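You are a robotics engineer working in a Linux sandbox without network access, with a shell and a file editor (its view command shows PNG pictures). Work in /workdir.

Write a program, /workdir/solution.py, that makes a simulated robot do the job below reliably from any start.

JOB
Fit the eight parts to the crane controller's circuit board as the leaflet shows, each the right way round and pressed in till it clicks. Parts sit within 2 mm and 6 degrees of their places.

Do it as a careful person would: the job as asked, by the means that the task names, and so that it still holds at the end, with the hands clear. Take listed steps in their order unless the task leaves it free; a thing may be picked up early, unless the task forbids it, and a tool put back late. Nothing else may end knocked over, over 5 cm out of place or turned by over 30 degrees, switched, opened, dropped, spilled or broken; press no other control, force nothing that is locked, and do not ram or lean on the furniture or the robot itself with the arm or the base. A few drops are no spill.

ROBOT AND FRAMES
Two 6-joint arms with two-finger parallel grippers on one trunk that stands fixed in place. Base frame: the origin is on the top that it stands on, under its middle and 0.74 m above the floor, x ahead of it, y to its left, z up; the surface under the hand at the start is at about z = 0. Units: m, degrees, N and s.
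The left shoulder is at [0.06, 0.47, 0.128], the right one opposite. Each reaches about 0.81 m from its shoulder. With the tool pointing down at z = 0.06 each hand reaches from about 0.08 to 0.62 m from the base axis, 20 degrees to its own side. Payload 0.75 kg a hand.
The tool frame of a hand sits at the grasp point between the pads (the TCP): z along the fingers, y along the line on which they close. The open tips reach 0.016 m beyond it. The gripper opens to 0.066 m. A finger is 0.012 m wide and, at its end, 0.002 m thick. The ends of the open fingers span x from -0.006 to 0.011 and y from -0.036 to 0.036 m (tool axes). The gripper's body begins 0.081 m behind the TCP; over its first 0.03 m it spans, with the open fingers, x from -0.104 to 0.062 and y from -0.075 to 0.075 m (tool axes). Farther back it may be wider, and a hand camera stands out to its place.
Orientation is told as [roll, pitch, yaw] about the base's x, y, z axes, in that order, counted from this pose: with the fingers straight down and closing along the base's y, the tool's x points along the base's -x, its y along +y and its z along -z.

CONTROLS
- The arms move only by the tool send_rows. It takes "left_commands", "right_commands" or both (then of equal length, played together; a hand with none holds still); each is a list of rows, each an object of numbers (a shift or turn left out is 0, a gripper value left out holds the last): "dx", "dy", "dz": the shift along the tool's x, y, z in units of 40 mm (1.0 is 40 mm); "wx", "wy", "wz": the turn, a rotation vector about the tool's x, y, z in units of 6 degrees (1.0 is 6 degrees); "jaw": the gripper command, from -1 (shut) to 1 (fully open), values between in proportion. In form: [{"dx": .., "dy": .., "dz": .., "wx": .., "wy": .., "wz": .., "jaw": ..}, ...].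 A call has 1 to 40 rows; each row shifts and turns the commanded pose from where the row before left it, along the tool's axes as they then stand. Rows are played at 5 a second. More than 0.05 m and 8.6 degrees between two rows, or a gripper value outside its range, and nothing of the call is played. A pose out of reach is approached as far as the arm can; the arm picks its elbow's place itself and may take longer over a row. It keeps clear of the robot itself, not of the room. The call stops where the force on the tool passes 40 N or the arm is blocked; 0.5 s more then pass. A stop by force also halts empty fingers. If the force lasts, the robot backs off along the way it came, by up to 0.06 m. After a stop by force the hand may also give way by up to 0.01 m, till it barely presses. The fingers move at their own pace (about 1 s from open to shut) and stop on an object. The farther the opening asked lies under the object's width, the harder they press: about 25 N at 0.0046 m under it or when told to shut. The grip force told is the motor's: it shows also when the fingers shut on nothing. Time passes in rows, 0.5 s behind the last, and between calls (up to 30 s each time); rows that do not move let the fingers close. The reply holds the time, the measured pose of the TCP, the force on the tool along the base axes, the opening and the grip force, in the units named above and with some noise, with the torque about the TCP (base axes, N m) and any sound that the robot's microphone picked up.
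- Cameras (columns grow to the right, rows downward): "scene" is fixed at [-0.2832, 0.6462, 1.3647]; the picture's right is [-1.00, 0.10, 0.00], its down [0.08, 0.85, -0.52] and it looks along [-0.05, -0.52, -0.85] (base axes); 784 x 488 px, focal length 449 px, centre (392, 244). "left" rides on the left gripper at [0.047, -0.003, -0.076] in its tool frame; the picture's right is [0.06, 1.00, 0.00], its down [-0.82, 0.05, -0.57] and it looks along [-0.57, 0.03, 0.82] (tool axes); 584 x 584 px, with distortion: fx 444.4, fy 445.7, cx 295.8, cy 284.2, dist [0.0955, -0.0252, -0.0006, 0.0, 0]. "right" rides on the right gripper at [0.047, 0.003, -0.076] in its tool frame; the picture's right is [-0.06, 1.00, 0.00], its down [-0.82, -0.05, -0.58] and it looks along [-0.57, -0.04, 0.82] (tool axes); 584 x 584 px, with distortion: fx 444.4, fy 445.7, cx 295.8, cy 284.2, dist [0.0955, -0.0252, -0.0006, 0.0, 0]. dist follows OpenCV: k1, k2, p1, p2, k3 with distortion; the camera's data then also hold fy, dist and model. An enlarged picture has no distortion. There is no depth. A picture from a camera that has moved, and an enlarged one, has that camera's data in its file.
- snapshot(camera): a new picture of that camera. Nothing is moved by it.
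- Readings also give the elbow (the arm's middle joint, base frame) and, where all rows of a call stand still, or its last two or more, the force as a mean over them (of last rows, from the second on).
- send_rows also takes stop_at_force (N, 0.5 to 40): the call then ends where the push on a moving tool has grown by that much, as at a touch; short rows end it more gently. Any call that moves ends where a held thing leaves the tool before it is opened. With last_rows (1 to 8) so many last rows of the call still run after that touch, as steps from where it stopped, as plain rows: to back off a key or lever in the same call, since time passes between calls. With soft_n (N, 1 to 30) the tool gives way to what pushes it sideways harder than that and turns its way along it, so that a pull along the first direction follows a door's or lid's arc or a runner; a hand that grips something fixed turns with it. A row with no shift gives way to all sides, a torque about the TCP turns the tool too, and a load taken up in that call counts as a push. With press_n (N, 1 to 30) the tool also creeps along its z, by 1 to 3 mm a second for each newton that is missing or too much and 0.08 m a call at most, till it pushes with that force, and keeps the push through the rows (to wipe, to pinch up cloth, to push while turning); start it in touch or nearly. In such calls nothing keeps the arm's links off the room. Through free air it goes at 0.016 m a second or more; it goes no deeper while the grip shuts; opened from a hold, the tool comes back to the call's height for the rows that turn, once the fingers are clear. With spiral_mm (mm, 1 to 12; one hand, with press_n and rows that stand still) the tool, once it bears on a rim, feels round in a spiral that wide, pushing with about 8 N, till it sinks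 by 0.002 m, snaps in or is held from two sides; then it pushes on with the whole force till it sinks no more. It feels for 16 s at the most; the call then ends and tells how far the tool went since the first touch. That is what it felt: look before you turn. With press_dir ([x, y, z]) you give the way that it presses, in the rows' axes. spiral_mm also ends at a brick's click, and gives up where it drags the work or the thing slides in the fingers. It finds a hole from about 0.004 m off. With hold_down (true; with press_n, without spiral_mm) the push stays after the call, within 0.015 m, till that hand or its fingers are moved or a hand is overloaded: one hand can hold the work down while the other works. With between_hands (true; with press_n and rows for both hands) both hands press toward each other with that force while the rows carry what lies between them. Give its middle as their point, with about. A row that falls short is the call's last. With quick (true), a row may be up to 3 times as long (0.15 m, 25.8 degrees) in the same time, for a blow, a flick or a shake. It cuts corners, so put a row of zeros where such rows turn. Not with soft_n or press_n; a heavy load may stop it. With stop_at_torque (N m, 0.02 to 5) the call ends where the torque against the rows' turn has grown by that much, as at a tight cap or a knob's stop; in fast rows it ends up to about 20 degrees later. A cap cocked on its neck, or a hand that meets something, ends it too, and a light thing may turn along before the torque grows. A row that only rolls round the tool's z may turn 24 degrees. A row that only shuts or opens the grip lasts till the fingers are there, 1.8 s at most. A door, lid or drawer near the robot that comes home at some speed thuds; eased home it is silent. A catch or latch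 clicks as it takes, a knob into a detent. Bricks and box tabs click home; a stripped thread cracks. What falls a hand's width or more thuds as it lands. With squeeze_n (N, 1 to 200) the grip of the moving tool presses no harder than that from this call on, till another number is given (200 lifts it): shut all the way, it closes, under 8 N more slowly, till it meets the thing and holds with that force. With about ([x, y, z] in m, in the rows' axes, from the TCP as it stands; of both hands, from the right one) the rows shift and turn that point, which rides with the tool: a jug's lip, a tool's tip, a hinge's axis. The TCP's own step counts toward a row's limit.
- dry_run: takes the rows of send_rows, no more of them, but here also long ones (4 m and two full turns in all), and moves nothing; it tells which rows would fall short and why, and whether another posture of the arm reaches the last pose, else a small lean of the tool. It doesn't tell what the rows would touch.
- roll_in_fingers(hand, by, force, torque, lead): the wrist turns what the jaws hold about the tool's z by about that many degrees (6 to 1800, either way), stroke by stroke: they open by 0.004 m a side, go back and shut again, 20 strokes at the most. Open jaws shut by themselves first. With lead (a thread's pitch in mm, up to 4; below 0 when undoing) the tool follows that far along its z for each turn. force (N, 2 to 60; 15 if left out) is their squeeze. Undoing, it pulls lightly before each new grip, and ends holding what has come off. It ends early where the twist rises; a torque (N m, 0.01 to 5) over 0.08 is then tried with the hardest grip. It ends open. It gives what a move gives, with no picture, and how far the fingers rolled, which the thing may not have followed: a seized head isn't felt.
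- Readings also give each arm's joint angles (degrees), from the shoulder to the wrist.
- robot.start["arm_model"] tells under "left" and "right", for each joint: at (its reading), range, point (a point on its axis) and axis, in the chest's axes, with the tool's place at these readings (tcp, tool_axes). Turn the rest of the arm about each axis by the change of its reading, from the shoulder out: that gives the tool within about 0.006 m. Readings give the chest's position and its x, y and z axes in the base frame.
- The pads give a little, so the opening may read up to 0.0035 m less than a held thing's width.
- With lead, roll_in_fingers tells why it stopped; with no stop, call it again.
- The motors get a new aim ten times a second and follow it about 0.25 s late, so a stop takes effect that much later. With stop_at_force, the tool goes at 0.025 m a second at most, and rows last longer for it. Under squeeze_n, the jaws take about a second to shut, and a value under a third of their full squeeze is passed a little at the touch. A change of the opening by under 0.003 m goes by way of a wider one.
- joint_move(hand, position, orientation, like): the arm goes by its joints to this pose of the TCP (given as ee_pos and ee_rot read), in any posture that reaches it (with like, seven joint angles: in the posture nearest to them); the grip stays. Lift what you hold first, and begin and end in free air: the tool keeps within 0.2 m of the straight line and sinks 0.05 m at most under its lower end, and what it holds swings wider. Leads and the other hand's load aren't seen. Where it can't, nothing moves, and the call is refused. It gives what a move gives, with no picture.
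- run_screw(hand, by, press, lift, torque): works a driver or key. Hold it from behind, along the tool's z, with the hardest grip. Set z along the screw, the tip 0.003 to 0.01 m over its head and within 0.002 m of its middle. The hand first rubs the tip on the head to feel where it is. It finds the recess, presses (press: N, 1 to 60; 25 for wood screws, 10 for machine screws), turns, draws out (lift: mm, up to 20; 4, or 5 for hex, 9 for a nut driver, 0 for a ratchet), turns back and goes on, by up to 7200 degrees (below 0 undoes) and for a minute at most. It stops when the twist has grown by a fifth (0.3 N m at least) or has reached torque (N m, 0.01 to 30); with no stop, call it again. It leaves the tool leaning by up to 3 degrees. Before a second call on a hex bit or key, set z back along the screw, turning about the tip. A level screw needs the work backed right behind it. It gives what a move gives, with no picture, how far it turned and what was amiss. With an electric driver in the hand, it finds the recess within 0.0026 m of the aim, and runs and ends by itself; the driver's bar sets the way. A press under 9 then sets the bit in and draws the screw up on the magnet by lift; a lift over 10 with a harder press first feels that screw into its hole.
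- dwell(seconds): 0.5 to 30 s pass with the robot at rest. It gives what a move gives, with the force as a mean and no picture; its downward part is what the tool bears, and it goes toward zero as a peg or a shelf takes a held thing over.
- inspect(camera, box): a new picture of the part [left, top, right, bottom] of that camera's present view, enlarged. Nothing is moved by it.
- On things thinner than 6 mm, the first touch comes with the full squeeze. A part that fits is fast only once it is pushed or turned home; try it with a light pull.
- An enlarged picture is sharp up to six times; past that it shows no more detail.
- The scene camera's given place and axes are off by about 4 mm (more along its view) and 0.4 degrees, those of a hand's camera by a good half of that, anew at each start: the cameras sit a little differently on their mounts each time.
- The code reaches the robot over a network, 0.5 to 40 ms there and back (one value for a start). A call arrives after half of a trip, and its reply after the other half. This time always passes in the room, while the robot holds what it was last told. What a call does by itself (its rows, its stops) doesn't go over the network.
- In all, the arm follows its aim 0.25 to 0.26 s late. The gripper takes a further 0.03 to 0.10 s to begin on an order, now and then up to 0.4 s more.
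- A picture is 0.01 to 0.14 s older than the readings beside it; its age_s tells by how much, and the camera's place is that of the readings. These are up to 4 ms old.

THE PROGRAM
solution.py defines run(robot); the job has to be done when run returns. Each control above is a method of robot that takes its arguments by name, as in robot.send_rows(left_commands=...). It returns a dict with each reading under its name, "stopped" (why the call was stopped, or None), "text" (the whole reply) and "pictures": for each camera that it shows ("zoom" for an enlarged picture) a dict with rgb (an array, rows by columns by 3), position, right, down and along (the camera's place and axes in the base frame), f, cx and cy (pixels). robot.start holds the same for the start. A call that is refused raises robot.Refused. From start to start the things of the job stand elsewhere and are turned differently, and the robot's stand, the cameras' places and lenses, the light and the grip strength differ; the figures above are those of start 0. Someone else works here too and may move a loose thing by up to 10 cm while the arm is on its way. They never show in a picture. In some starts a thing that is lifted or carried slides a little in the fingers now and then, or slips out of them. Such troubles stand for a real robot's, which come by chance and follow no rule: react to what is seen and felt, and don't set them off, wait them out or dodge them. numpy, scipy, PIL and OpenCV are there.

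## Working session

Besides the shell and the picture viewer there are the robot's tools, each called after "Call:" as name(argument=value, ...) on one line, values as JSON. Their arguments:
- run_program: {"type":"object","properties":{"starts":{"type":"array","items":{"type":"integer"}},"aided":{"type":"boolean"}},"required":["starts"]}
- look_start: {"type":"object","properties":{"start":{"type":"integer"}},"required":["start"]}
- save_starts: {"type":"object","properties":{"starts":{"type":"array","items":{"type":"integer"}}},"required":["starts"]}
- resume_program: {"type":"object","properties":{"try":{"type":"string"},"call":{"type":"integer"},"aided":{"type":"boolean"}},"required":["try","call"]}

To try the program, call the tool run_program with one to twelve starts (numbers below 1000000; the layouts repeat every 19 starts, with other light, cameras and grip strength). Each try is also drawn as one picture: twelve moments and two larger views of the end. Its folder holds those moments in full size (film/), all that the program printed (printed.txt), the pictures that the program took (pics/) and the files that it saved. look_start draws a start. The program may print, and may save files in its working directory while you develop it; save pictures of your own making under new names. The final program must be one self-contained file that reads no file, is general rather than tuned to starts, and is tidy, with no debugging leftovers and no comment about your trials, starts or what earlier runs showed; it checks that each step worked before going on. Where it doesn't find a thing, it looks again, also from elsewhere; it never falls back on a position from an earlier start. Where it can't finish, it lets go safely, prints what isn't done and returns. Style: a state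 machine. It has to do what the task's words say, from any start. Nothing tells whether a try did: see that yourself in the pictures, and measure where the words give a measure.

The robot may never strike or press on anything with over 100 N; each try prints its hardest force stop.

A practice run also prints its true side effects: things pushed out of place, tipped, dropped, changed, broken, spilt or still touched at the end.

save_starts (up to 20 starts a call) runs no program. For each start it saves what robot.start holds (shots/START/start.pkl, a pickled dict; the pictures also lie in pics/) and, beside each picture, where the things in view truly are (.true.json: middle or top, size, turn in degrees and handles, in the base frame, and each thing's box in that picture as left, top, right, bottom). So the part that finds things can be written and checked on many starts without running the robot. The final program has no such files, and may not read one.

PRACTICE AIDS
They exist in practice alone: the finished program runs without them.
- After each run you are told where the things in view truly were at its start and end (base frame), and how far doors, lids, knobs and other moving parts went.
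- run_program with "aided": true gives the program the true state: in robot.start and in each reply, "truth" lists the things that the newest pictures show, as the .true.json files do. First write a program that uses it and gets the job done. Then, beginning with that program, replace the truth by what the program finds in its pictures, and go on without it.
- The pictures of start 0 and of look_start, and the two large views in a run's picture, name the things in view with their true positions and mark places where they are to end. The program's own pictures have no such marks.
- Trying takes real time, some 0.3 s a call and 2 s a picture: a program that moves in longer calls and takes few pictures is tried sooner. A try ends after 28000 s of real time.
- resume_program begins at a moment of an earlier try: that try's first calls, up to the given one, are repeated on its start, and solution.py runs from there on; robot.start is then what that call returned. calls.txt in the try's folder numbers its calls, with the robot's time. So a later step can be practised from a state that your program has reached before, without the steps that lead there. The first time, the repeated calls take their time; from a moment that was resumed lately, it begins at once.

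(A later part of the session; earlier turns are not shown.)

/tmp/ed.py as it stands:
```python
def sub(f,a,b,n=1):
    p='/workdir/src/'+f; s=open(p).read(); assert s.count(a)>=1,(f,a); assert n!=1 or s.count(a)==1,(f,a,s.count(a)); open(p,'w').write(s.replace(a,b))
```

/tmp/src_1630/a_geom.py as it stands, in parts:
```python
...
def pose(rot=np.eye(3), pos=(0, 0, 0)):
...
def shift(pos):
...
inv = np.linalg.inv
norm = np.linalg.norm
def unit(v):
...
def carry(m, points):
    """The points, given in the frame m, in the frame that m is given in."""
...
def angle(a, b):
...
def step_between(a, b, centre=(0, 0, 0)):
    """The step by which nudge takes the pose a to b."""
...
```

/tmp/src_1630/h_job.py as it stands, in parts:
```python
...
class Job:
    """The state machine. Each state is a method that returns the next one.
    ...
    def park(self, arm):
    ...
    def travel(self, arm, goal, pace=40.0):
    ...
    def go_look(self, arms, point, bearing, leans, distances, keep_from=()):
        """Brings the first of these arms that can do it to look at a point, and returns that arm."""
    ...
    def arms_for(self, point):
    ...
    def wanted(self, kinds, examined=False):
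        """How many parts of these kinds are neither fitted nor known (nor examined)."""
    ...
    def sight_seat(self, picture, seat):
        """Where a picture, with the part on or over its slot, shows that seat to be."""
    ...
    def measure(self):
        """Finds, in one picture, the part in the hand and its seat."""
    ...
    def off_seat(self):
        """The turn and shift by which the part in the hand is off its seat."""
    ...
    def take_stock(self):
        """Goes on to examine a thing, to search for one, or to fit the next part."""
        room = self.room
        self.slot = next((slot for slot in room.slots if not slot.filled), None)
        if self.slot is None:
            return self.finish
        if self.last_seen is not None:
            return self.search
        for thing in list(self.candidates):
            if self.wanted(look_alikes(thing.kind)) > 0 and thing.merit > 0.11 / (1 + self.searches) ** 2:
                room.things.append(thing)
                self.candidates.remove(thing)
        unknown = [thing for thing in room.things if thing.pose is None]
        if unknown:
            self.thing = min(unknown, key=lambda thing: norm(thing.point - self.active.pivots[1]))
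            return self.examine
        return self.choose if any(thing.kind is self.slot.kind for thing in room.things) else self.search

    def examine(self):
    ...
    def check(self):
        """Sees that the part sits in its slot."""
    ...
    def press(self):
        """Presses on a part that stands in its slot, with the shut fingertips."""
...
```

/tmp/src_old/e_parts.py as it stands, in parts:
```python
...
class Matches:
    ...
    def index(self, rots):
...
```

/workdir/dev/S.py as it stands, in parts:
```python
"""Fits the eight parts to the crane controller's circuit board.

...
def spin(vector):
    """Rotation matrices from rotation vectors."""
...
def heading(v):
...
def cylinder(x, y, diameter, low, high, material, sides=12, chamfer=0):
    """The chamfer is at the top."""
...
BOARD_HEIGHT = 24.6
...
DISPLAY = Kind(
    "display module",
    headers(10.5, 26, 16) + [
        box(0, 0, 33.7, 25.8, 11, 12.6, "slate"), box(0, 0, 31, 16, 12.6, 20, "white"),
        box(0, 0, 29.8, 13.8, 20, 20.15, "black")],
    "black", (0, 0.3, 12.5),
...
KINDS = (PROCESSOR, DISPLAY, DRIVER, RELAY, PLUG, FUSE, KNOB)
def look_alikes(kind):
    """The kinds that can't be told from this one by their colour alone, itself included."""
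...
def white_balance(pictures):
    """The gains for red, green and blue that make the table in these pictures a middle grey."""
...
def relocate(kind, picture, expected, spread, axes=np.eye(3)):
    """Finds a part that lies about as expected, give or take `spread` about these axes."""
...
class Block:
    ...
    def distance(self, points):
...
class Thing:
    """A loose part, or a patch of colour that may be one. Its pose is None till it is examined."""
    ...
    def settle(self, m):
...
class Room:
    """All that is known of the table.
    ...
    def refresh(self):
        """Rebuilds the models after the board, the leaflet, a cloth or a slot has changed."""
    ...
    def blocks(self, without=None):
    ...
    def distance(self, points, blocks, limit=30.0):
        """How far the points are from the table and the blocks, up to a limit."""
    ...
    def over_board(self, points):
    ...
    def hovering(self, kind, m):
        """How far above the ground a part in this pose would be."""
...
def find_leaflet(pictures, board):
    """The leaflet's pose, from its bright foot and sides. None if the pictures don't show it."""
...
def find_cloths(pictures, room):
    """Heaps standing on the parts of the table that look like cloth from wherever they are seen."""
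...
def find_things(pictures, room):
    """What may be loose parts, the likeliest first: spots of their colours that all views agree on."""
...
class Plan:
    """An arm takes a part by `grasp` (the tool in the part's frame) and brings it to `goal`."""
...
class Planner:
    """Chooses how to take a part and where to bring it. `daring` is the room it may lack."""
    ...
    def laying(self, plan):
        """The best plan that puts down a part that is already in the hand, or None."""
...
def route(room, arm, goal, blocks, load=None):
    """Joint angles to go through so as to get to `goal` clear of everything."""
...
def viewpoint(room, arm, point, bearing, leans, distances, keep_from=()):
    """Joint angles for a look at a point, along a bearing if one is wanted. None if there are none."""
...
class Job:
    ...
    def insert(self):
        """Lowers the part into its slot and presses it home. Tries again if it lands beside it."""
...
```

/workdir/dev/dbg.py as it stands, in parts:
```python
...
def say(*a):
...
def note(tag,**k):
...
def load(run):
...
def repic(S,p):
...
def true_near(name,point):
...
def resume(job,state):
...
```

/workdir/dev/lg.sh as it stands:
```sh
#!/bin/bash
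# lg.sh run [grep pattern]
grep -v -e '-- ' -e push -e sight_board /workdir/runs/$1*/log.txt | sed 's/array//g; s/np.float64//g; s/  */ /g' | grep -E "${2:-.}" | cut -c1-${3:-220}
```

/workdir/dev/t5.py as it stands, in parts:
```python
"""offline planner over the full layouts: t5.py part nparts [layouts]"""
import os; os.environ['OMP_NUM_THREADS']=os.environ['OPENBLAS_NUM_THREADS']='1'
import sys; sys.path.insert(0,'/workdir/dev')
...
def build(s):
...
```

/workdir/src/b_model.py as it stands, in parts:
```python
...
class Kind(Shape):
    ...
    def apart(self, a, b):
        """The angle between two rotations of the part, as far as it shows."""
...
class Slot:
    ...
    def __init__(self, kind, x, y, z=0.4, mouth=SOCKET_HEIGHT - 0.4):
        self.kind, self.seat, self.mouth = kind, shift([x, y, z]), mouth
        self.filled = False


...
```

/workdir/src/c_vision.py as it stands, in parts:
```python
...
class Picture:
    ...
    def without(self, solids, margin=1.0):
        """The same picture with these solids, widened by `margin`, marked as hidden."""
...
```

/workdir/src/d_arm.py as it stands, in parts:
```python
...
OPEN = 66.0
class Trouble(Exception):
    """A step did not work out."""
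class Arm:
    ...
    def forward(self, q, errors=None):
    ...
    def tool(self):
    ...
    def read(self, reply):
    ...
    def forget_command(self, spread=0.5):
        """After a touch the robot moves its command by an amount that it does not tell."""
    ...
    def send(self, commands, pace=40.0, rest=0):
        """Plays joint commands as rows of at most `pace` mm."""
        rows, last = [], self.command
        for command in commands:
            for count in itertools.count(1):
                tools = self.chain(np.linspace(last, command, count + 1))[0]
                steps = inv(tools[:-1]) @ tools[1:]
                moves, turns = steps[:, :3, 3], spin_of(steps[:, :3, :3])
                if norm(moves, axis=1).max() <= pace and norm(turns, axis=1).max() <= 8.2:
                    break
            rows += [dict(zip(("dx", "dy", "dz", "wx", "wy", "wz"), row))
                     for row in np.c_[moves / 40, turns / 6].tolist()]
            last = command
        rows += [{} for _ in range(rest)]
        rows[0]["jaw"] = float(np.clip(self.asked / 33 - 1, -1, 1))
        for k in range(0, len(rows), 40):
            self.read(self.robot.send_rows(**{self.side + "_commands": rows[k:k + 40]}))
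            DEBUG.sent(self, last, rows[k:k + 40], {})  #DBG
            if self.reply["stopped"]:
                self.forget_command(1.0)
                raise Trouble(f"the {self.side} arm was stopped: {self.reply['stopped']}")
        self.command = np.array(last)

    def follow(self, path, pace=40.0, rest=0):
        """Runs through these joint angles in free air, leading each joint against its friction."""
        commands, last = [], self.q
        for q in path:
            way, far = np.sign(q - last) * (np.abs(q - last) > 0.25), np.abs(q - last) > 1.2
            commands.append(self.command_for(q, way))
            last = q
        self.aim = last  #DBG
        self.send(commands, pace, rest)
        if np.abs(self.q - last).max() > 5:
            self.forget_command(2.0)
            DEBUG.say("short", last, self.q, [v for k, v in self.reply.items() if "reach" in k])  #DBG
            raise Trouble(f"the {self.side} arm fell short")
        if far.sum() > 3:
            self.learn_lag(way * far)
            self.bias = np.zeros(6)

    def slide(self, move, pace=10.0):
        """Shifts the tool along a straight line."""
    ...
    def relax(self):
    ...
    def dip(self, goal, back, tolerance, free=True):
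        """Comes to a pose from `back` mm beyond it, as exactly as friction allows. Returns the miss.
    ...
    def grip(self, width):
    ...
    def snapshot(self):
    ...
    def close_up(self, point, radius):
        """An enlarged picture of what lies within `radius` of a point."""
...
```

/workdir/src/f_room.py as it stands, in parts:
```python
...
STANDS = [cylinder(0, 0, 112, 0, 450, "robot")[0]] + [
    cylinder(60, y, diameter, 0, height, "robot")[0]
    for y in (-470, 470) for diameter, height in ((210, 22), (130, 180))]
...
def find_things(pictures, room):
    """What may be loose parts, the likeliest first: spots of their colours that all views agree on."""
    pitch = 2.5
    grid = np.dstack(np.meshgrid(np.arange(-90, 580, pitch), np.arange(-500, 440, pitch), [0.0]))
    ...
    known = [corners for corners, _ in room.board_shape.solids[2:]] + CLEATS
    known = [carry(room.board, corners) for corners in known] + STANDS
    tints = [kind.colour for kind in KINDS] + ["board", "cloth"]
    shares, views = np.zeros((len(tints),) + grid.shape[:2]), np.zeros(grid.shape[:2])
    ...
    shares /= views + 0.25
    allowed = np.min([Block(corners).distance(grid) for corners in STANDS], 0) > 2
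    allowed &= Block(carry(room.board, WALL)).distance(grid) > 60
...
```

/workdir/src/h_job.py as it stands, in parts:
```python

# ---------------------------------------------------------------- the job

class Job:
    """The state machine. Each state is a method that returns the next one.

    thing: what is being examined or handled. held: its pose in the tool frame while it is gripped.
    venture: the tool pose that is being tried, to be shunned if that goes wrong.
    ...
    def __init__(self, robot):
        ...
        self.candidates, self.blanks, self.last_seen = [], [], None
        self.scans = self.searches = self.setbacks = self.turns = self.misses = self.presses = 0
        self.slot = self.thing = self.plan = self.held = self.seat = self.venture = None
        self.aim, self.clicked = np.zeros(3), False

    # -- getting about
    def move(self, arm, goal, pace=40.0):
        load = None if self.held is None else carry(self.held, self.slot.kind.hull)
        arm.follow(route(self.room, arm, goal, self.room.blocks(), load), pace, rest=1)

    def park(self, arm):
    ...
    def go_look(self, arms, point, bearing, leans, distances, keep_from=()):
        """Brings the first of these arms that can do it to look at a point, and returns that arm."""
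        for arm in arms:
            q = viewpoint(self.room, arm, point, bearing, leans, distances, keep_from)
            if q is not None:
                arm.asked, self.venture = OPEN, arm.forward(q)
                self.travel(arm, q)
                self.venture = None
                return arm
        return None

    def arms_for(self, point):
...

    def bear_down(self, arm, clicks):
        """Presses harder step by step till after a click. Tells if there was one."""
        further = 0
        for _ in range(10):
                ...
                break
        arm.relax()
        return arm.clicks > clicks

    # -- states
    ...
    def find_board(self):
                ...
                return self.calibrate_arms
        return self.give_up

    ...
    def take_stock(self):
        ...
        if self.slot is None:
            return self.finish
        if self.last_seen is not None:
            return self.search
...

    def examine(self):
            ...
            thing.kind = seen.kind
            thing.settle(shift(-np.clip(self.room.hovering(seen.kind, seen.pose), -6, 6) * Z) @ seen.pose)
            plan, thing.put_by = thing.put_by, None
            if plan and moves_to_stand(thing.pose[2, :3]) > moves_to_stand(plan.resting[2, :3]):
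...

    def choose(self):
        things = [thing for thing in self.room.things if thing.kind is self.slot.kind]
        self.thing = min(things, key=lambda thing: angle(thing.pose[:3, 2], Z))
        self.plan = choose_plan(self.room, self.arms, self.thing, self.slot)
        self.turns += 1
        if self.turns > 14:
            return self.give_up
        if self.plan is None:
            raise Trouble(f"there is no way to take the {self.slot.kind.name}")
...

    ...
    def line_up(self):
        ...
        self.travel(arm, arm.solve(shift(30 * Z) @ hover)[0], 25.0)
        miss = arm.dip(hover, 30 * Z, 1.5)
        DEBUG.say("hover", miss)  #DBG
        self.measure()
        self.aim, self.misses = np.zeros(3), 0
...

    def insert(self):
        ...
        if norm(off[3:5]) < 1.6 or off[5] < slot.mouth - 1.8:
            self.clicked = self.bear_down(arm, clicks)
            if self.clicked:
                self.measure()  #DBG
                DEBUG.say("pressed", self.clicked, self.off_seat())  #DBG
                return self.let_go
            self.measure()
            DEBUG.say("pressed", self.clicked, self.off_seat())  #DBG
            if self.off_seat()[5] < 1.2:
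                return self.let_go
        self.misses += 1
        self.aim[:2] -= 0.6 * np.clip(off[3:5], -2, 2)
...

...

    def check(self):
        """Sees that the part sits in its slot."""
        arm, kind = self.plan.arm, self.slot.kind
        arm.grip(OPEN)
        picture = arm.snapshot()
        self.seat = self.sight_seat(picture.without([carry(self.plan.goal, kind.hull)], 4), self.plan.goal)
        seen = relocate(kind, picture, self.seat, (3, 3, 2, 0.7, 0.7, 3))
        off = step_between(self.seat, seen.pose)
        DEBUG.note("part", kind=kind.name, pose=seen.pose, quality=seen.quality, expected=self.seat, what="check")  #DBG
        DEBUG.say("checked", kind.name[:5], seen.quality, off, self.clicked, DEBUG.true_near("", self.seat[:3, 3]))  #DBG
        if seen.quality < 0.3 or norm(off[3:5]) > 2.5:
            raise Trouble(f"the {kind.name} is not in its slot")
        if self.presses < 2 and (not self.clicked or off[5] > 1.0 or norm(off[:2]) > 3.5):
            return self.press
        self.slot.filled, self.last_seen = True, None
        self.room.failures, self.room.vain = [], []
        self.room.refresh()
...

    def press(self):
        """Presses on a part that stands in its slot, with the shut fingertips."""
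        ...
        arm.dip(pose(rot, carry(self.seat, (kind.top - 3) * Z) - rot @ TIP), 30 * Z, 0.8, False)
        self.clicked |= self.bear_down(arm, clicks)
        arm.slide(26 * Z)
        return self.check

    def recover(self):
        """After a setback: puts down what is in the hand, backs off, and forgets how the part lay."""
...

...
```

```bash
cd /workdir; python - <<'E'
import pickle,collections,glob
c=collections.Counter(); ex={}
for f in glob.glob('runs/01[67]_*/dbg.pkl'):
    d=pickle.load(open(f,'rb'))
    for m in d['moves']:
        for k,v in m['r'].items():
            if not k.startswith(('left_','right_','chest')) and k!='text' and v is not None: c[k]+=1; ex.setdefault(k,[]).append((f[5:16],m['call'],v))
print(c)
for k in c:
    if k not in('time','heard'): print(k,[ (a,b,str(v)[:110]) for a,b,v in ex[k][:8]])
print(collections.Counter(str(v) for a,b,v in ex['heard']))
print([(a,b,v) for a,b,v in ex['heard'] if 'snap' not in str(v)])
E
dev/lg.sh 017_start7 'TROUBLE|plan|seen|reloc|grip|held|reach|down' 200 | sed -n '12,50p'
```

```text
Counter({'time': 2400, "right joints allow a turn about the tool's z of": 1340, "left joints allow a turn about the tool's z of": 1060, 'head pan, tilt': 386, 'heard': 48, 'stopped': 11, 'stops so far': 10, 'stopped in row 3 (left hand)': 6, 'right hand out of reach, approached as far as the arm can': 1, 'stopped in row 14 (left hand)': 1, 'stopped in row 11 (left hand)': 1, 'stopped in row 4 (left hand)': 1, 'stopped in row 7 (left hand)': 1, 'stopped in row 9 (left hand)': 1})
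left joints allow a turn about the tool's z of [('016_start6/', 1, '[200.0, -150.0]'), ('016_start6/', 17, '[170.0, -170.0]'), ('016_start6/', 19, '[240.0, -110.0]'), ('016_start6/', 21, '[220.0, -130.0]'), ('016_start6/', 23, '[170.0, -170.0]'), ('016_start6/', 25, '[120.0, -230.0]'), ('016_start6/', 27, '[130.0, -210.0]'), ('016_start6/', 29, '[170.0, -170.0]')]
right joints allow a turn about the tool's z of [('016_start6/', 2, '[140.0, -210.0]'), ('016_start6/', 4, '[170.0, -170.0]'), ('016_start6/', 6, '[260.0, -80.0]'), ('016_start6/', 8, '[310.0, -30.0]'), ('016_start6/', 10, '[170.0, -170.0]'), ('016_start6/', 12, '[90.0, -250.0]'), ('016_start6/', 14, '[30.0, -310.0]'), ('016_start6/', 16, '[140.0, -200.0]')]
right hand out of reach, approached as far as the arm can [('017_start8/', 50, "row 1 (row 1: the arm would meet the robot's body; short by 0.009 m and 0.0 degrees)")]
stopped [('017_start8/', 102, 'stopped in row 14 (left hand): the force on the tool passed its limit at 48 N (the readings are from after the'), ('017_start8/', 103, 'stopped in row 3 (left hand): the force on the tool passed its limit at 47 N (the readings are from after the '), ('017_start8/', 104, 'stopped in row 3 (left hand): the force on the tool passed its limit at 40 N (the readings are from after the '), ('017_start8/', 105, 'stopped in row 11 (left hand): the force on the tool passed its limit at 40 N (the readings are from after the'), ('017_start8/', 106, 'stopped in row 3 (left hand): the force on the tool passed its limit at 46 N (the readings are from after the '), ('017_start8/', 107, 'stopped in row 4 (left hand): the force on the tool passed its limit at 40 N (the readings are from after the '), ('017_start8/', 108, 'stopped in row 3 (left hand): the force on the tool passed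 its limit at 44 N (the readings are from after the '), ('017_start8/', 109, 'stopped in row 3 (left hand): the force on the tool passed its limit at 48 N (the readings are from after the ')]
stops so far [('017_start8/', 102, '1, the hardest at 48 N'), ('017_start8/', 103, '2, the hardest at 48 N'), ('017_start8/', 104, '3, the hardest at 48 N'), ('017_start8/', 105, '4, the hardest at 48 N'), ('017_start8/', 106, '5, the hardest at 48 N'), ('017_start8/', 107, '6, the hardest at 48 N'), ('017_start8/', 108, '7, the hardest at 48 N'), ('017_start8/', 109, '8, the hardest at 48 N')]
stopped in row 14 (left hand) [('017_start8/', 102, 'the force on the tool passed its limit at 48 N (the readings are from after the stop); the commanded pose is n')]
stopped in row 3 (left hand) [('017_start8/', 103, 'the force on the tool passed its limit at 47 N (the readings are from after the stop); the commanded pose is n'), ('017_start8/', 104, 'the force on the tool passed its limit at 40 N (the readings are from after the stop); the commanded pose is n'), ('017_start8/', 106, 'the force on the tool passed its limit at 46 N (the readings are from after the stop); the commanded pose is n'), ('017_start8/', 108, 'the force on the tool passed its limit at 44 N (the readings are from after the stop); the commanded pose is n'), ('017_start8/', 109, 'the force on the tool passed its limit at 48 N (the readings are from after the stop); the commanded pose is n'), ('017_start8/', 110, 'the force on the tool passed its limit at 40 N (the readings are from after the stop); the commanded pose is n')]
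stopped in row 11 (left hand) [('017_start8/', 105, 'the force on the tool passed its limit at 40 N (the readings are from after the stop); the commanded pose is n')]
stopped in row 4 (left hand) [('017_start8/', 107, 'the force on the tool passed its limit at 40 N (the readings are from after the stop); the commanded pose is n')]
head pan, tilt [('017_start3/', 1, '[4.9, 53.3]'), ('017_start3/', 2, '[4.9, 53.3]'), ('017_start3/', 4, '[4.9, 53.3]'), ('017_start3/', 6, '[4.9, 53.3]'), ('017_start3/', 8, '[4.9, 53.3]'), ('017_start3/', 10, '[4.9, 53.3]'), ('017_start3/', 12, '[4.9, 53.3]'), ('017_start3/', 14, '[4.9, 53.3]')]
stopped in row 7 (left hand) [('017_start3/', 86, 'the held thing left the tool; the commanded pose is now the measured one')]
stopped in row 9 (left hand) [('017_start3/', 147, 'the held thing left the tool; the commanded pose is now the measured one')]
Counter({'snap': 48})
[]
[81 191s] reach [-0.39 -1.24 -2.75] [1.2 3.1 3.8]
[83 194s] reach [-0.34 -1.32 -1.87] [0.4 2.1 3.1]
[84 195s] gripped 25.00 26
[86 197s] held 0.72 335.18 [ 0.09 0.37 -0.55 -0.16 -0.2 -0.2 ]
[89 201s] held 0.70 276.72 [-0.08 -0.06 -0.06 -0.19 -0.05 0.35]
[98 208s] held 0.68 240.22 [-0.01 1.59 0.01 1.12 0.03 -2.65]
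[102 212s] plan display module left down at [195. 113. 32.] rest 123 width 34 49 slant 8 48 roll 0
[105 221s] relocated 0.60 180.73 [-1.02 0.28 0.04 -1.32 0.34 6.6 ]
[107 224s] reach [ 0.28 -0.58 -0.46] [ 0.5 -1. 3. ]
[108 225s] gripped 14.80 34
[110 226s] TROUBLE the display module is not gripped as meant
[113 234s] down [-0.34 -0.57 0.22 -0.17 -0.29 4.35] [-2.9 2.1 11.9]
[120 242s] seen [('displa', 328, 88, 0.84)] (([189., 112., 24.]), 92, 124, 'low 12.1') TRUE ('displa', ([191., 113., 26.]), 92.0, 124)
[120 242s] plan display module left down at [189. 115. 20.] rest 0 width 34 49 slant 41 54 roll 28
[122 248s] relocated 0.67 238.66 [ 0.1 -0.02 -0.14 -0.76 0.7 -1.51]
[124 251s] reach [ 0.75 -0.18 -1.02] [ 2.2 -3.4 1.7]
[125 252s] gripped 32.90 34
[127 254s] held 0.63 175.40 [ 0.1 0.42 -0.22 0.13 -0.14 0.12]
[130 262s] down [-0.22 0.29 -0.13 -1.41 0.63 3.15] [-3.2 6.2 10.6]
[137 271s] seen [('displa', 460, 25, 0.8)] (([189., 116., 23.]), -60, 0, 'low 12.9') TRUE ('displa', ([191., 117., 24.]), -60.0, 0)
[139 277s] seen [('displa', 490, 34, 0.84)] (([190., 117., 23.]), -60, 0, 'low 12.5') TRUE ('displa', ([191., 117., 24.]), -60.0, 0)
[139 277s] plan display module left fits width 31 46 slant 0 0 
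[141 281s] relocated 0.90 547.89 [-0.23 -0.22 -0.11 -0.49 -0.03 -1.58]
[143 284s] reach [ 0.94 -0.81 -0.89] [ 0.6 -0.5 3.7]
[144 285s] gripped 29.90 31
[146 287s] held 0.93 390.02 [-0.11 -0.28 -0.09 -0.13 -0.08 0.08]
[149 291s] held 0.80 340.25 [-0.2 1.11 -0.15 0.49 0.02 0.02]
[163 304s] held 0.77 322.80 [-0.22 0.65 0.08 0.26 0.03 -0.34]
[167 308s] plan motor driver left down at [282. 97. 30.] rest 108 width 22 37 slant 33 30 roll 3
[169 315s] relocated 0.79 342.51 [-0.03 0.09 0.05 0.39 -0.14 -0.98]
[170 317s] reach [0.11 0.83 0.85] [ 0.2 -1.6 2.8]
[171 318s] gripped 21.10 22
[173 319s] held 0.82 233.43 [ 0.04 0.16 -0.27 0.14 -0.09 -0.21]
[175 328s] down [-0. -0.08 -0.05 0.03 0.07 2.65] [0.2 1.3 6.8]
[182 336s] seen [('motor ', 436, 138, 0.76)] (([273., 91., 23.]), 30, 109, 'low 11.9') TRUE ('motor ', ([275., 93., 24.]), 30.0, 109)
[182 336s] plan motor driver left down at [172. 90. 28.] rest 108 width 22 37 slant 11 12 roll 0
[184 342s] relocated 0.76 311.62 [-0.01 -0.01 0.1 0.42 -1.38 -0.92]
[191 352s] reach [2.06 0.56 2.69] [-3. 7.5 1.9]
[199 363s] reach [ 0.45 -1.69 -0.7 ] [-3.9 7.2 0.8]
```

```bash
cd /workdir; python - <<'E'
exec(open('/tmp/ed.py').read())
sub('d_arm.py','''                raise Trouble(f"the {self.side} arm was stopped: {self.reply['stopped']}")
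        self.command = np.array(last)
''','''                raise Trouble(f"the {self.side} arm {self.reply['stopped'].split(';')[0]}")
        self.command = np.array(last)
        if any("out of reach" in key for key in self.reply):
            DEBUG.say("short", [v for k, v in self.reply.items() if "reach" in k])  #DBG
            self.forget_command(1.0)
''')
sub('d_arm.py','''DEBUG.say("short", last, self.q, [v for k, v in self.reply.items() if "reach" in k])''','''DEBUG.say("short", last, self.q)''')
f='b_model.py' if 'self.filled = False' in open('/workdir/src/b_model.py').read() else 'a_geom.py'
sub(f,'        self.filled = False\n','        self.clicked = self.filled = False\n')
sub('h_job.py','''        self.scans = self.searches = self.setbacks = self.turns = self.misses = self.presses = 0
''','''        self.scans = self.searches = self.reviews = 0
        self.setbacks = self.turns = self.misses = self.presses = 0
''')
sub('h_job.py','''        self.aim, self.clicked = np.zeros(3), False
''','''        self.aim = np.zeros(3)
''')
sub('h_job.py','''        load = None if self.held is None else carry(self.held, self.slot.kind.hull)
        arm.follow(route(self.room, arm, goal, self.room.blocks(), load), pace, rest=1)
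''','''        """Goes to these joint angles by a clear way, and backs off if it is stopped."""
        load = None if self.held is None else carry(self.held, self.slot.kind.hull)
        path = [arm.q] + route(self.room, arm, goal, self.room.blocks(), load)
        try:
            arm.follow(path[1:], pace, rest=1)
        except Trouble:
            detours = [norm(a - arm.q) + norm(b - arm.q) - norm(b - a) for a, b in zip(path, path[1:])]
            back = path[np.argmin(detours)] - arm.q
            arm.follow([arm.q + back * 8 / max(np.abs(back).max(), 8)], 15.0)
            raise
''')
sub('h_job.py','''        for arm in arms:
            q = viewpoint(self.room, arm, point, bearing, leans, distances, keep_from)
            if q is not None:
                arm.asked, self.venture = OPEN, arm.forward(q)
                self.travel(arm, q)
                self.venture = None
                return arm
        return None
''','''        for arm in arms * 2:
            q = viewpoint(self.room, arm, point, bearing, leans, distances, keep_from)
            if q is not None:
                arm.asked = OPEN
                try:
                    self.travel(arm, q)
                    return arm
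                except Trouble as trouble:
                    print("Setback:", trouble)
                    DEBUG.say("TROUBLE", trouble)  #DBG
                    self.room.failures.append(arm.forward(q))
        return None
''')
sub('h_job.py','''    def bear_down(self, arm, clicks):
        """Presses harder step by step till after a click. Tells if there was one."""
''','''    def sight_fitted(self, kind, picture, seat):
        """The turn and shift by which a part is off this seat. None if it is not in that slot."""
        seen = relocate(kind, picture, seat, (3, 3, 2, 0.7, 0.7, 3))
        off = step_between(seat, seen.pose)
        DEBUG.note("part", kind=kind.name, pose=seen.pose, quality=seen.quality, expected=seat, what="check")  #DBG
        DEBUG.say("checked", kind.name[:5], seen.quality, off, self.slot and self.slot.clicked, DEBUG.true_near("", seat[:3, 3]))  #DBG
        return off if seen.quality > 0.3 and norm(off[3:5]) < 2.5 else None

    def bear_down(self, arm, clicks):
        """Presses harder step by step till after a click."""
''')
sub('h_job.py','''        arm.relax()
        return arm.clicks > clicks
''','''        arm.relax()
        self.slot.clicked |= arm.clicks > clicks
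''')
sub('h_job.py','''            return self.finish
        if self.last_seen''','''            return self.review if self.reviews < 2 else self.finish
        if self.last_seen''')
sub('h_job.py','''            thing.settle(shift(-np.clip(self.room.hovering(seen.kind, seen.pose), -6, 6) * Z) @ seen.pose)
''','''            leeway = 1 if self.room.over_board(seen.pose[:3, 3]) > 0 else 6
            thing.settle(shift(-np.clip(self.room.hovering(seen.kind, seen.pose), -leeway, leeway) * Z) @ seen.pose)
''')
sub('h_job.py','''        self.thing = min(things, key=lambda thing: angle(thing.pose[:3, 2], Z))
''','''        seat = self.room.board @ self.slot.seat
        for thing in things if self.slot.clicked else []:
            if norm(thing.pose[:3, 3] - seat[:3, 3]) < 5 and thing.kind.apart(thing.pose[:3, :3], seat[:3, :3]) < 10:
                self.room.things.remove(thing)
                return self.tick_off
        self.slot.clicked = False
        self.thing = min(things, key=lambda thing: angle(thing.pose[:3, 2], Z))
''')
sub('h_job.py','''        if self.turns > 14:
            return self.give_up
''','''        if self.turns > 2 * PATIENCE:
            return self.finish
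''')
sub('h_job.py','''        miss = arm.dip(hover, 30 * Z, 1.5)
        DEBUG.say("hover", miss)  #DBG
''','''        arm.dip(hover, 30 * Z, 1.5)
''')
sub('h_job.py','''            self.clicked = self.bear_down(arm, clicks)
            if self.clicked:
                self.measure()  #DBG
                DEBUG.say("pressed", self.clicked, self.off_seat())  #DBG
                return self.let_go
            self.measure()
            DEBUG.say("pressed", self.clicked, self.off_seat())  #DBG
            if self.off_seat()[5] < 1.2:
                return self.let_go
''','''            self.bear_down(arm, clicks)
            if not slot.clicked:
                self.measure()
                DEBUG.say("pressed", self.off_seat())  #DBG
            if slot.clicked or self.off_seat()[5] < 1.2:
                return self.let_go
''')
s=open('/workdir/src/h_job.py').read()
a=s.index('    def check(self):'); b=s.index('    def press(self):')
s=s[:a]+'''    def check(self):
        """Sees that the part sits in its slot."""
        arm, slot = self.plan.arm, self.slot
        arm.grip(OPEN)
        picture = arm.snapshot()
        self.seat = self.sight_seat(picture.without([carry(self.plan.goal, slot.kind.hull)], 4), self.plan.goal)
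        off = self.sight_fitted(slot.kind, picture, self.seat)
        if off is None:
            raise Trouble(f"the {slot.kind.name} is not to be seen in its slot")
        if self.presses < 2 and (not slot.clicked or off[5] > 1.0 or norm(off[:2]) > 3.5):
            return self.press
        if not slot.clicked and off[5] > 1.5:
            raise Trouble(f"the {slot.kind.name} doesn't go home")
        return self.tick_off

'''+s[b:]
a=s.index('    def recover(self):')
s=s[:a]+'''    def tick_off(self):
        self.slot.filled, self.last_seen = True, None
        self.room.failures, self.room.vain = [], []
        self.room.refresh()
        self.searches = self.setbacks = self.turns = 0
        return self.take_stock

    def review(self):
        """Looks over the finished board, and opens again each step whose part doesn't show there."""
        room, doubtful = self.room, self.room.slots
        middle, self.reviews = room.board[:3, 3], self.reviews + 1
        for bearing in (0, 90, -90):
            arm = doubtful and self.go_look(self.arms_for(middle), middle, bearing, (-15, -5, 5), (200, 230))
            if arm:
                picture = arm.close_up(middle, 100)
                board = self.sight_seat(picture, room.board)
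                doubtful = [slot for slot in doubtful
                            if self.sight_fitted(slot.kind, picture, board @ slot.seat) is None]
        for slot in doubtful:
            slot.filled = False
            room.things.append(Thing(slot.kind, carry(room.board @ slot.seat, slot.kind.centre)))
        room.refresh()
        return self.take_stock if doubtful else self.finish

    def recover(self):
        """After a setback: puts down what is in the hand, backs off, and forgets how the part lay."""
        arm, room = self.active, self.room
        if self.venture is not None:
            room.failures.append(self.venture)
            self.venture = None
        if self.held is not None and arm.width > 5 and self.setbacks < PATIENCE + 3:
            arm.slide(20 * Z)
            plan = Plan(arm, arm.tool @ self.held, inv(self.held), arm.width + 1, arm.width + 12, 0)
            self.plan = Planner(room, [arm], None, self.slot, 2.0).laying(plan)
            if self.plan:
                return self.put_down
            arm.slide(-room.distance(carry(plan.start, self.slot.kind.hull), room.blocks(), 90).min() * Z)
        if self.held is not None:
            self.held, self.last_seen = None, arm.tool[:3, 3] * [1, 1, 0] + 20 * Z
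            arm.grip(max(arm.width + 10, 30))
        elif self.thing in room.things:
            self.thing.pose = None
        if arm.tool[2, 3] < 90:
            arm.slide(40 * unit(Z - arm.tool[:3, 2]))
        if self.setbacks > PATIENCE:
            return self.finish
        if room.board is None or any(not arm.sightings for arm in self.arms):
            return self.find_board
        return self.take_stock if self.scans else self.survey

    def finish(self):
        for arm in sorted(self.arms, key=lambda arm: arm is not self.active):
            arm.asked = OPEN
            self.park(arm)
        return None


def run(robot):
    job = Job(robot)
    state = job.start
    job, state = DEBUG.resume(job, state)  #DBG
    while state and job.setbacks < PATIENCE + 6:
        DEBUG.say("--", state.__name__)  #DBG
        try:
            state = state()
        except Exception as trouble:
            print("Setback:", trouble)
            DEBUG.trouble(trouble, Trouble)  #DBG
            job.setbacks, state = job.setbacks + 1, job.recover
    undone = [slot.kind.name for slot in job.room.slots if not slot.filled]
    print("Not fitted: " + ", ".join(undone) if undone else "All eight parts are fitted.")
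'''
s=s.replace('self.give_up','self.finish').replace('''        self.clicked |= self.bear_down(arm, clicks)
''','''        self.bear_down(arm, clicks)
''').replace('''# ---------------------------------------------------------------- the job

''','''# ---------------------------------------------------------------- the job

PATIENCE = 12


''')
open('/workdir/src/h_job.py','w').write(s)
open('/workdir/dev/dbg.py','a').write('''def trouble(t,T):
    import traceback
    say('TROUBLE',t,'' if isinstance(t,T) else 'BUG '+traceback.format_exc()[-600:])
''')
E
python dev/build.py lib; grep -n "clicked" src/h_job.py; ls runs/*/dbg.pkl | tr '\n' ' '
```

```text
183:        DEBUG.say("checked", kind.name[:5], seen.quality, off, self.slot and self.slot.clicked, DEBUG.true_near("", seat[:3, 3]))  #DBG
196:        self.slot.clicked |= arm.clicks > clicks
280:        for thing in things if self.slot.clicked else []:
284:        self.slot.clicked = False
363:            if not slot.clicked:
366:            if slot.clicked or self.off_seat()[5] < 1.2:
390:        if self.presses < 2 and (not slot.clicked or off[5] > 1.0 or norm(off[:2]) > 3.5):
392:        if not slot.clicked and off[5] > 1.5:
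runs/012_start13/dbg.pkl runs/012_start2/dbg.pkl runs/013_start19/dbg.pkl runs/013_start20/dbg.pkl runs/013_start21/dbg.pkl runs/013_start22/dbg.pkl runs/013_start23/dbg.pkl runs/013_start24/dbg.pkl runs/013_start25/dbg.pkl runs/013_start27/dbg.pkl runs/013_start28/dbg.pkl runs/014_start26/dbg.pkl runs/014_start29/dbg.pkl runs/014_start30/dbg.pkl runs/014_start31/dbg.pkl runs/014_start32/dbg.pkl runs/014_start33/dbg.pkl runs/014_start34/dbg.pkl runs/014_start35/dbg.pkl runs/014_start36/dbg.pkl runs/014_start37/dbg.pkl runs/016_start0/dbg.pkl runs/016_start6/dbg.pkl runs/017_start0/dbg.pkl runs/017_start1/dbg.pkl runs/017_start14/dbg.pkl runs/017_start3/dbg.pkl runs/017_start7/dbg.pkl runs/017_start8/dbg.pkl 
```

```bash
cd /workdir; cat > dev/s4.py <<'E'
"""survey candidates against the truth: s4.py part nparts [code]"""
import os; os.environ['OMP_NUM_THREADS']=os.environ['OPENBLAS_NUM_THREADS']='1'
import sys; sys.path.insert(0,'/workdir/dev')
import dbg,time,glob,pickle
from S import *
import S
cv2.setNumThreads(1)
K={k.name:k for k in KINDS}
exec(sys.argv[3] if len(sys.argv)>3 else '')
runs=sorted(f.split('/')[-2] for f in glob.glob('/workdir/runs/*/dbg.pkl') if f.split('/')[-2]>='013')
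for run in runs[int(sys.argv[1])::int(sys.argv[2])]:
    d=dbg.load(run+'/../'+run+'/.' if 0 else run) if 0 else pickle.load(open(f'/workdir/runs/{run}/dbg.pkl','rb'))
    Bs=[n for n in d['notes'] if n['tag']=='board']; B=Bs[min(12,len(Bs)-1)]['pose']; B=pose(spin(heading(B[:3,0])*Z),[*B[:2,3],BOARD_HEIGHT])
    room=Room(); room.board=B; room.refresh()
    P=[d['pics'][n['pic']] for n in d['notes'] if n['tag']=='survey'][:8]
    for p in P: p['data']['rgb']=cv2.imdecode(p['data']['rgb'],1)[:,:,::-1].copy()
    if run<'016':
      for side in('left','right'):
        g=white_balance([dbg.repic(S,dict(p,gains=1.)) for p in P if p['side']==side])
        for p in P:
            if p['side']==side: p['gains']=g
    views=[dbg.repic(S,p) for p in P]; truth={}
    for p in P:
        for t in p['truth'] or []: truth[(t['name'],tuple(t['centre']))]=t
    off=B[:3,3]-np.array([t for t in truth.values() if t['name'].startswith('controller')][0]['centre'])*1000; off[2]=0
    room.leaflet=find_leaflet(views,B); room.cloths=find_cloths(views,room); room.refresh(); things=find_things(views,room)
    T=[t for t in truth.values() if t['name'] in K]; out=[]; got=set()
    for th in things:
        e=[norm((np.array(t['centre'])*1000+off-th.point)[:2]) for t in T]; k=int(np.argmin(e)); t=T[k]
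        real=min(e)<20 and K[t['name']] in look_alikes(th.kind) and k not in got
        if real: got.add(k)
        if real and (th.merit<.2 or th.kind is DISPLAY): out.append('%s=%.2f'%(t['name'][:3],th.merit))
        elif not real and th.merit>.11: out.append('F:%s %.2f(%d,%d)'%(th.kind.colour[:3],th.merit,*th.point[:2]))
    print(run[1:3],run[9:],'' if room.leaflet is not None else 'NOLEAF',' '.join(out),*['MISS '+t['name'][:3] for k,t in enumerate(T) if k not in got],flush=True)
E
cat > dev/ss.sh <<'E'
#!/bin/bash
cd /workdir; python dev/build.py lib
(timeout 550 python dev/s4.py 0 2 "$@" > /tmp/t0.txt 2>&1 & timeout 550 python dev/s4.py 1 2 "$@" > /tmp/t1.txt 2>&1; wait); cat /tmp/t0.txt /tmp/t1.txt | sort -n
E
chmod +x dev/ss.sh; time dev/ss.sh
```

```text
13 19  dis=0.18 pro=0.18 car=0.14
13 20  F:bla 0.20(47,180) car=0.18 F:bla 0.12(230,212) MISS dis
13 21  dis=0.21 spe=0.09
13 22  dis=0.37 F:blu 0.18(432,60) car=0.12 spe=0.05
13 23  spe=0.16 dis=0.14 F:bla 0.14(90,-17) F:bla 0.13(25,370) MISS car
13 24  dis=0.24 spe=0.18 car=0.18 F:blu 0.16(332,-60)
13 25  spe=0.15 dis=0.11 rel=0.09
13 27  dis=0.22 F:bla 0.19(-50,-427) F:bla 0.17(15,370) F:blu 0.16(322,150) spe=0.06
13 28  dis=0.29 mot=0.19 F:bla 0.16(167,-455)
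14 26  F:bla 0.45(-65,-497) dis=0.33 spe=0.03
14 29  dis=0.29 car=0.17 pro=0.16 F:bla 0.16(-50,-425) F:bla 0.13(15,372)
14 30  F:bla 0.16(162,-427) F:blu 0.14(137,132) F:bla 0.13(-52,-425) dis=0.07
14 31  mot=0.19 dis=0.18 car=0.14 spe=0.13 F:blu 0.12(340,-105) MISS rel
14 32  dis=0.55 F:blu 0.15(115,115) spe=0.12 pro=0.10
14 33  dis=0.67 spe=0.17 pro=0.03
14 34  F:bla 0.27(-67,-475) car=0.19 dis=0.17 mot=0.12 F:bla 0.12(-52,-430)
14 35  spe=0.18 car=0.15 dis=0.14
14 36  dis=0.25 pro=0.16 car=0.11
14 37  car=0.20 dis=0.16 ter=0.15 spe=0.12
16 0  car=0.14 dis=0.13
16 6  dis=0.13
17 0  car=0.15 dis=0.13
17 1  dis=0.24 car=0.20 F:bla 0.12(17,372) F:bla 0.11(-52,-435)
17 14  dis=0.62 mot=0.19 spe=0.18 pro=0.03
17 3  dis=0.33 F:bla 0.19(162,-432) F:blu 0.18(432,60) car=0.18 spe=0.04
17 7  dis=0.31 mot=0.16 spe=0.07 pro=0.02 MISS dis MISS mot
17 8  F:bla 0.25(-52,-427) dis=0.23 F:bla 0.19(17,370) F:blu 0.15(322,150) spe=0.02
real	0m36.094s
user	1m5.762s
sys	0m0.993s
```

```bash
cd /workdir; python - <<'E'
exec(open('/tmp/ed.py').read())
sub('f_room.py','''    known = [carry(room.board, corners) for corners in known] + STANDS
''','''    stands = STANDS + [np.vstack([cylinder(x, y, 238, 0, 22, "")[0] for x in (-60, 60)]) for y in (-470, 470)]
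    known = [carry(room.board, corners) for corners in known] + stands
''')
sub('f_room.py','''for corners in STANDS], 0) > 2''','''for corners in stands], 0) > 2''')
sub('h_job.py','thing.merit > 0.11 / (1 + self.searches) ** 2:','thing.merit > 0.05 / (1 + self.searches):')
sub('h_job.py','''        return self.choose if any(thing.kind is self.slot.kind for thing in room.things) else self.search
''','''        at_hand = any(thing.kind is self.slot.kind for thing in room.things)
        return self.choose if at_hand and (self.wanted(KINDS) <= 0 or self.scans > 2) else self.search
''')
E
sed -i 's/th.merit>.11/th.merit>.05/; s/th.merit<.2 or/th.merit<.1 or/' dev/s4.py; dev/ss.sh
```

```text
13 19  dis=0.18 F:gre 0.09(252,-7) F:gre 0.08(335,-90) F:blu 0.08(267,107) F:gre 0.08(255,-52) F:gre 0.07(255,-90) F:bla 0.07(287,70) F:gre 0.07(250,50) F:gre 0.07(290,-115) F:gre 0.06(295,45) F:gre 0.05(300,0) F:gre 0.05(282,-87) F:gre 0.05(302,-50)
13 20  F:bla 0.20(47,180) F:bla 0.12(230,212) F:gre 0.08(145,-95) F:gre 0.08(142,45) F:gre 0.08(227,-100) F:gre 0.07(142,-62) F:bla 0.06(145,-132) F:gre 0.06(175,-95) F:gre 0.06(200,-7) F:gre 0.06(150,-5) F:gre 0.06(182,-67) F:gre 0.06(187,40) MISS dis
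13 21  dis=0.21 spe=0.09 F:gre 0.09(197,-55) F:gre 0.09(197,-105) F:yel 0.08(100,-242) F:gre 0.08(197,-140) F:blu 0.08(177,60) F:gre 0.08(277,-142) F:gre 0.07(190,-2) F:gre 0.07(227,-140) F:gre 0.07(240,-5) F:gre 0.07(247,-57) F:bla 0.05(430,180)
13 22  dis=0.37 F:blu 0.18(432,60) F:gre 0.09(250,-10) F:gre 0.08(250,-55) F:gre 0.08(335,-92) F:gre 0.08(252,-92) F:gre 0.08(247,47) F:gre 0.06(292,42) F:gre 0.06(332,-55) F:gre 0.06(287,-117) F:gre 0.06(280,-90) F:gre 0.06(300,-52) spe=0.05 F:gre 0.05(297,-2) F:bla 0.05(512,172)
13 23  dis=0.14 F:bla 0.14(90,-17) F:gre 0.09(152,-62) F:gre 0.09(157,-10) F:gre 0.09(235,-97) F:blu 0.08(305,237) F:gre 0.08(205,-5) F:gre 0.08(155,-92) F:gre 0.08(150,45) F:gre 0.06(197,40) F:gre 0.06(190,-120) F:gre 0.06(182,-90) F:yel 0.05(37,-147) MISS car
13 24  dis=0.24 F:blu 0.16(332,-60) F:yel 0.09(315,-95) F:gre 0.09(155,-5) F:gre 0.09(235,-92) F:gre 0.08(155,-87) F:gre 0.08(155,-55) F:gre 0.08(147,52) F:gre 0.07(182,-87) F:gre 0.06(200,47) F:gre 0.06(190,-115) F:gre 0.05(205,-12) F:bla 0.05(150,-125)
13 25  dis=0.11 F:ros 0.09(425,97) rel=0.09 F:gre 0.09(245,-60) F:gre 0.09(247,-107) F:gre 0.09(330,-142) F:yel 0.08(190,17) F:gre 0.08(247,-140) F:bla 0.07(517,182) F:blu 0.07(260,165) F:gre 0.07(242,-2) F:gre 0.07(287,-7) F:gre 0.06(295,-102) F:gre 0.06(287,-145) F:bla 0.05(380,170) F:gre 0.05(295,-55)
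13 27  dis=0.22 F:blu 0.16(322,150) F:gre 0.09(142,-60) F:gre 0.09(150,-7) F:gre 0.08(145,-92) F:gre 0.07(140,47) F:gre 0.07(197,-5) F:gre 0.07(190,45) F:bla 0.07(125,217) F:gre 0.06(232,-97) F:gre 0.06(175,-90) F:gre 0.06(180,-62) spe=0.06 F:gre 0.06(182,-120) F:bla 0.05(90,-287)
13 28  dis=0.29 F:gre 0.10(252,-5) F:gre 0.10(335,-90) F:gre 0.08(250,50) F:gre 0.08(255,-52) F:blu 0.07(432,-35) F:gre 0.07(255,-90) F:bla 0.07(500,165) F:gre 0.06(295,45) F:gre 0.06(300,-5) F:gre 0.06(322,42) F:gre 0.06(290,-115) F:gre 0.05(282,-87) F:gre 0.05(330,-2)
14 26  dis=0.33 F:gre 0.10(145,-110) F:gre 0.08(147,-67) F:gre 0.08(145,-142) F:gre 0.08(227,-145) F:blu 0.08(167,42) F:gre 0.07(225,-52) F:gre 0.07(212,-7) F:gre 0.06(175,-140) F:gre 0.06(182,-170) F:gre 0.06(142,-2) F:gre 0.05(177,-110) F:bla 0.05(302,167) spe=0.03
14 29  dis=0.29 F:gre 0.09(150,-57) F:gre 0.08(230,-95) F:gre 0.08(140,45) F:gre 0.08(150,-92) F:gre 0.08(227,-2) F:gre 0.07(147,-5) F:gre 0.06(177,-92) F:gre 0.06(192,42) F:bla 0.06(287,215) F:gre 0.05(197,-12) F:gre 0.05(185,-120)
14 30  F:blu 0.14(137,132) F:gre 0.08(150,-55) F:gre 0.08(230,-92) F:gre 0.08(150,-2) F:gre 0.08(142,50) F:gre 0.07(150,-90) dis=0.07 F:gre 0.06(192,45) F:gre 0.06(195,-95) F:gre 0.05(200,-10) F:gre 0.05(182,-62)
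14 31  dis=0.18 F:blu 0.12(340,-105) F:gre 0.10(142,-110) F:gre 0.09(230,-147) F:gre 0.08(190,-7) F:gre 0.08(145,-142) F:gre 0.07(145,-67) F:yel 0.07(270,-192) F:gre 0.06(155,-10) F:gre 0.06(180,-170) F:gre 0.06(177,-112) F:gre 0.06(195,-62) F:gre 0.05(172,-142) MISS rel
14 32  dis=0.55 F:blu 0.15(115,115) F:gre 0.09(247,-12) F:gre 0.09(247,-57) F:bla 0.09(515,232) F:gre 0.09(330,-92) F:gre 0.08(247,-92) F:gre 0.07(242,45) F:bla 0.07(410,215) F:gre 0.07(290,40) F:gre 0.06(277,-90) F:gre 0.06(327,-57) F:gre 0.05(292,-5)
14 33  dis=0.67 F:gre 0.10(237,-7) F:gre 0.09(282,42) F:gre 0.09(240,-55) F:gre 0.09(322,-90) F:gre 0.09(240,-90) F:gre 0.07(240,50) F:gre 0.07(287,-5) F:gre 0.06(277,-117) F:gre 0.06(320,-55) F:bla 0.06(182,220) F:gre 0.06(270,-87) F:bla 0.06(325,22) F:bla 0.05(252,25) pro=0.03
14 34  dis=0.17 F:gre 0.10(147,-110) F:gre 0.09(232,-145) F:gre 0.08(150,-140) F:bla 0.08(92,-337) F:gre 0.07(192,-5) F:gre 0.07(182,-112) F:gre 0.06(150,-67) F:gre 0.06(150,0) F:gre 0.05(200,-57) F:gre 0.05(180,-140)
14 35  dis=0.14 F:gre 0.10(277,-90) F:gre 0.09(195,-10) F:gre 0.09(195,-55) F:blu 0.09(157,237) F:gre 0.08(190,47) F:gre 0.07(195,-90) F:bla 0.07(245,397) F:gre 0.06(237,42) F:gre 0.06(225,-90) F:gre 0.06(245,-52) F:bla 0.05(345,-37)
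14 36  dis=0.25 F:gre 0.10(247,-10) F:gre 0.09(332,-92) F:gre 0.09(247,-57) F:gre 0.08(250,-92) F:gre 0.07(247,47) F:bla 0.07(190,217) F:gre 0.07(290,40) F:blu 0.06(425,32) F:bla 0.06(270,20) F:gre 0.06(285,-120) F:gre 0.05(277,-90)
14 37  dis=0.16 F:gre 0.09(242,-57) F:gre 0.09(325,-92) F:gre 0.09(242,-12) F:gre 0.09(242,-92) F:yel 0.08(132,-190) F:gre 0.07(240,45) F:gre 0.07(287,40) F:gre 0.06(290,-5) F:gre 0.06(322,-57) F:gre 0.06(292,-55) F:bla 0.05(422,-62) F:gre 0.05(272,-92)
16 0  dis=0.13 F:blu 0.10(267,107) F:gre 0.09(255,-7) F:gre 0.08(337,-87) F:bla 0.08(290,70) F:gre 0.08(255,-52) F:bla 0.08(395,10) F:gre 0.08(255,-87) F:gre 0.07(250,50) F:gre 0.06(322,45) F:gre 0.06(290,-115) F:gre 0.06(300,2) F:gre 0.05(285,-87)
16 6  dis=0.13 F:gre 0.09(327,-142) F:gre 0.09(245,-60) F:gre 0.09(245,-107) F:gre 0.09(247,-140) F:yel 0.08(192,17) F:gre 0.07(242,-5) F:bla 0.07(470,177) F:gre 0.07(287,-7) F:gre 0.06(295,-62) F:blu 0.06(260,162) F:gre 0.06(327,-105) F:gre 0.06(285,-145) F:bla 0.06(187,167) F:gre 0.05(280,-112) F:bla 0.05(365,-495)
17 0  dis=0.13 F:bla 0.10(405,-25) F:gre 0.10(252,-5) F:blu 0.09(267,107) F:gre 0.08(335,-87) F:gre 0.08(255,-87) F:gre 0.08(252,-52) F:gre 0.08(250,50) F:gre 0.07(295,45) F:gre 0.06(290,-115) F:bla 0.06(287,70) F:gre 0.06(297,0) F:gre 0.05(282,-87) F:gre 0.05(332,-52)
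17 1  dis=0.24 F:gre 0.09(150,-10) F:gre 0.08(145,-62) F:gre 0.08(147,-95) F:gre 0.08(142,45) F:gre 0.07(197,-7) F:bla 0.07(230,212) F:gre 0.07(230,-102) F:gre 0.07(175,-92) F:gre 0.05(212,37) F:gre 0.05(182,-122)
17 14  dis=0.62 F:gre 0.10(240,-7) F:gre 0.09(240,-55) F:gre 0.09(322,-90) F:gre 0.08(282,42) F:gre 0.08(242,-87) F:gre 0.07(237,47) F:bla 0.07(180,220) F:gre 0.06(280,-92) F:bla 0.05(290,392) F:gre 0.05(287,-10) F:gre 0.05(277,-120) pro=0.03
17 3  dis=0.33 F:blu 0.18(432,60) F:gre 0.09(250,-7) F:gre 0.08(247,47) F:gre 0.08(252,-90) F:gre 0.08(332,-92) F:gre 0.08(252,-55) F:gre 0.07(292,42) F:gre 0.06(287,-117) F:bla 0.06(297,390) F:gre 0.06(297,-52) F:gre 0.05(280,-90) F:gre 0.05(297,-2) spe=0.04
17 7  dis=0.31 F:blu 0.09(165,42) F:gre 0.08(150,-62) F:gre 0.08(145,-142) F:gre 0.08(227,-145) F:gre 0.08(147,-105) spe=0.07 F:gre 0.07(190,-7) F:gre 0.07(197,-60) F:gre 0.07(147,-2) F:gre 0.06(175,-140) F:gre 0.06(177,-110) pro=0.02 MISS dis MISS mot
17 8  dis=0.23 F:blu 0.15(322,150) F:gre 0.09(227,-95) F:gre 0.09(145,-60) F:gre 0.08(140,50) F:gre 0.08(197,-2) F:gre 0.07(145,-92) F:gre 0.07(210,40) F:gre 0.07(147,-2) F:gre 0.06(172,-90) F:bla 0.05(125,217) spe=0.02
```

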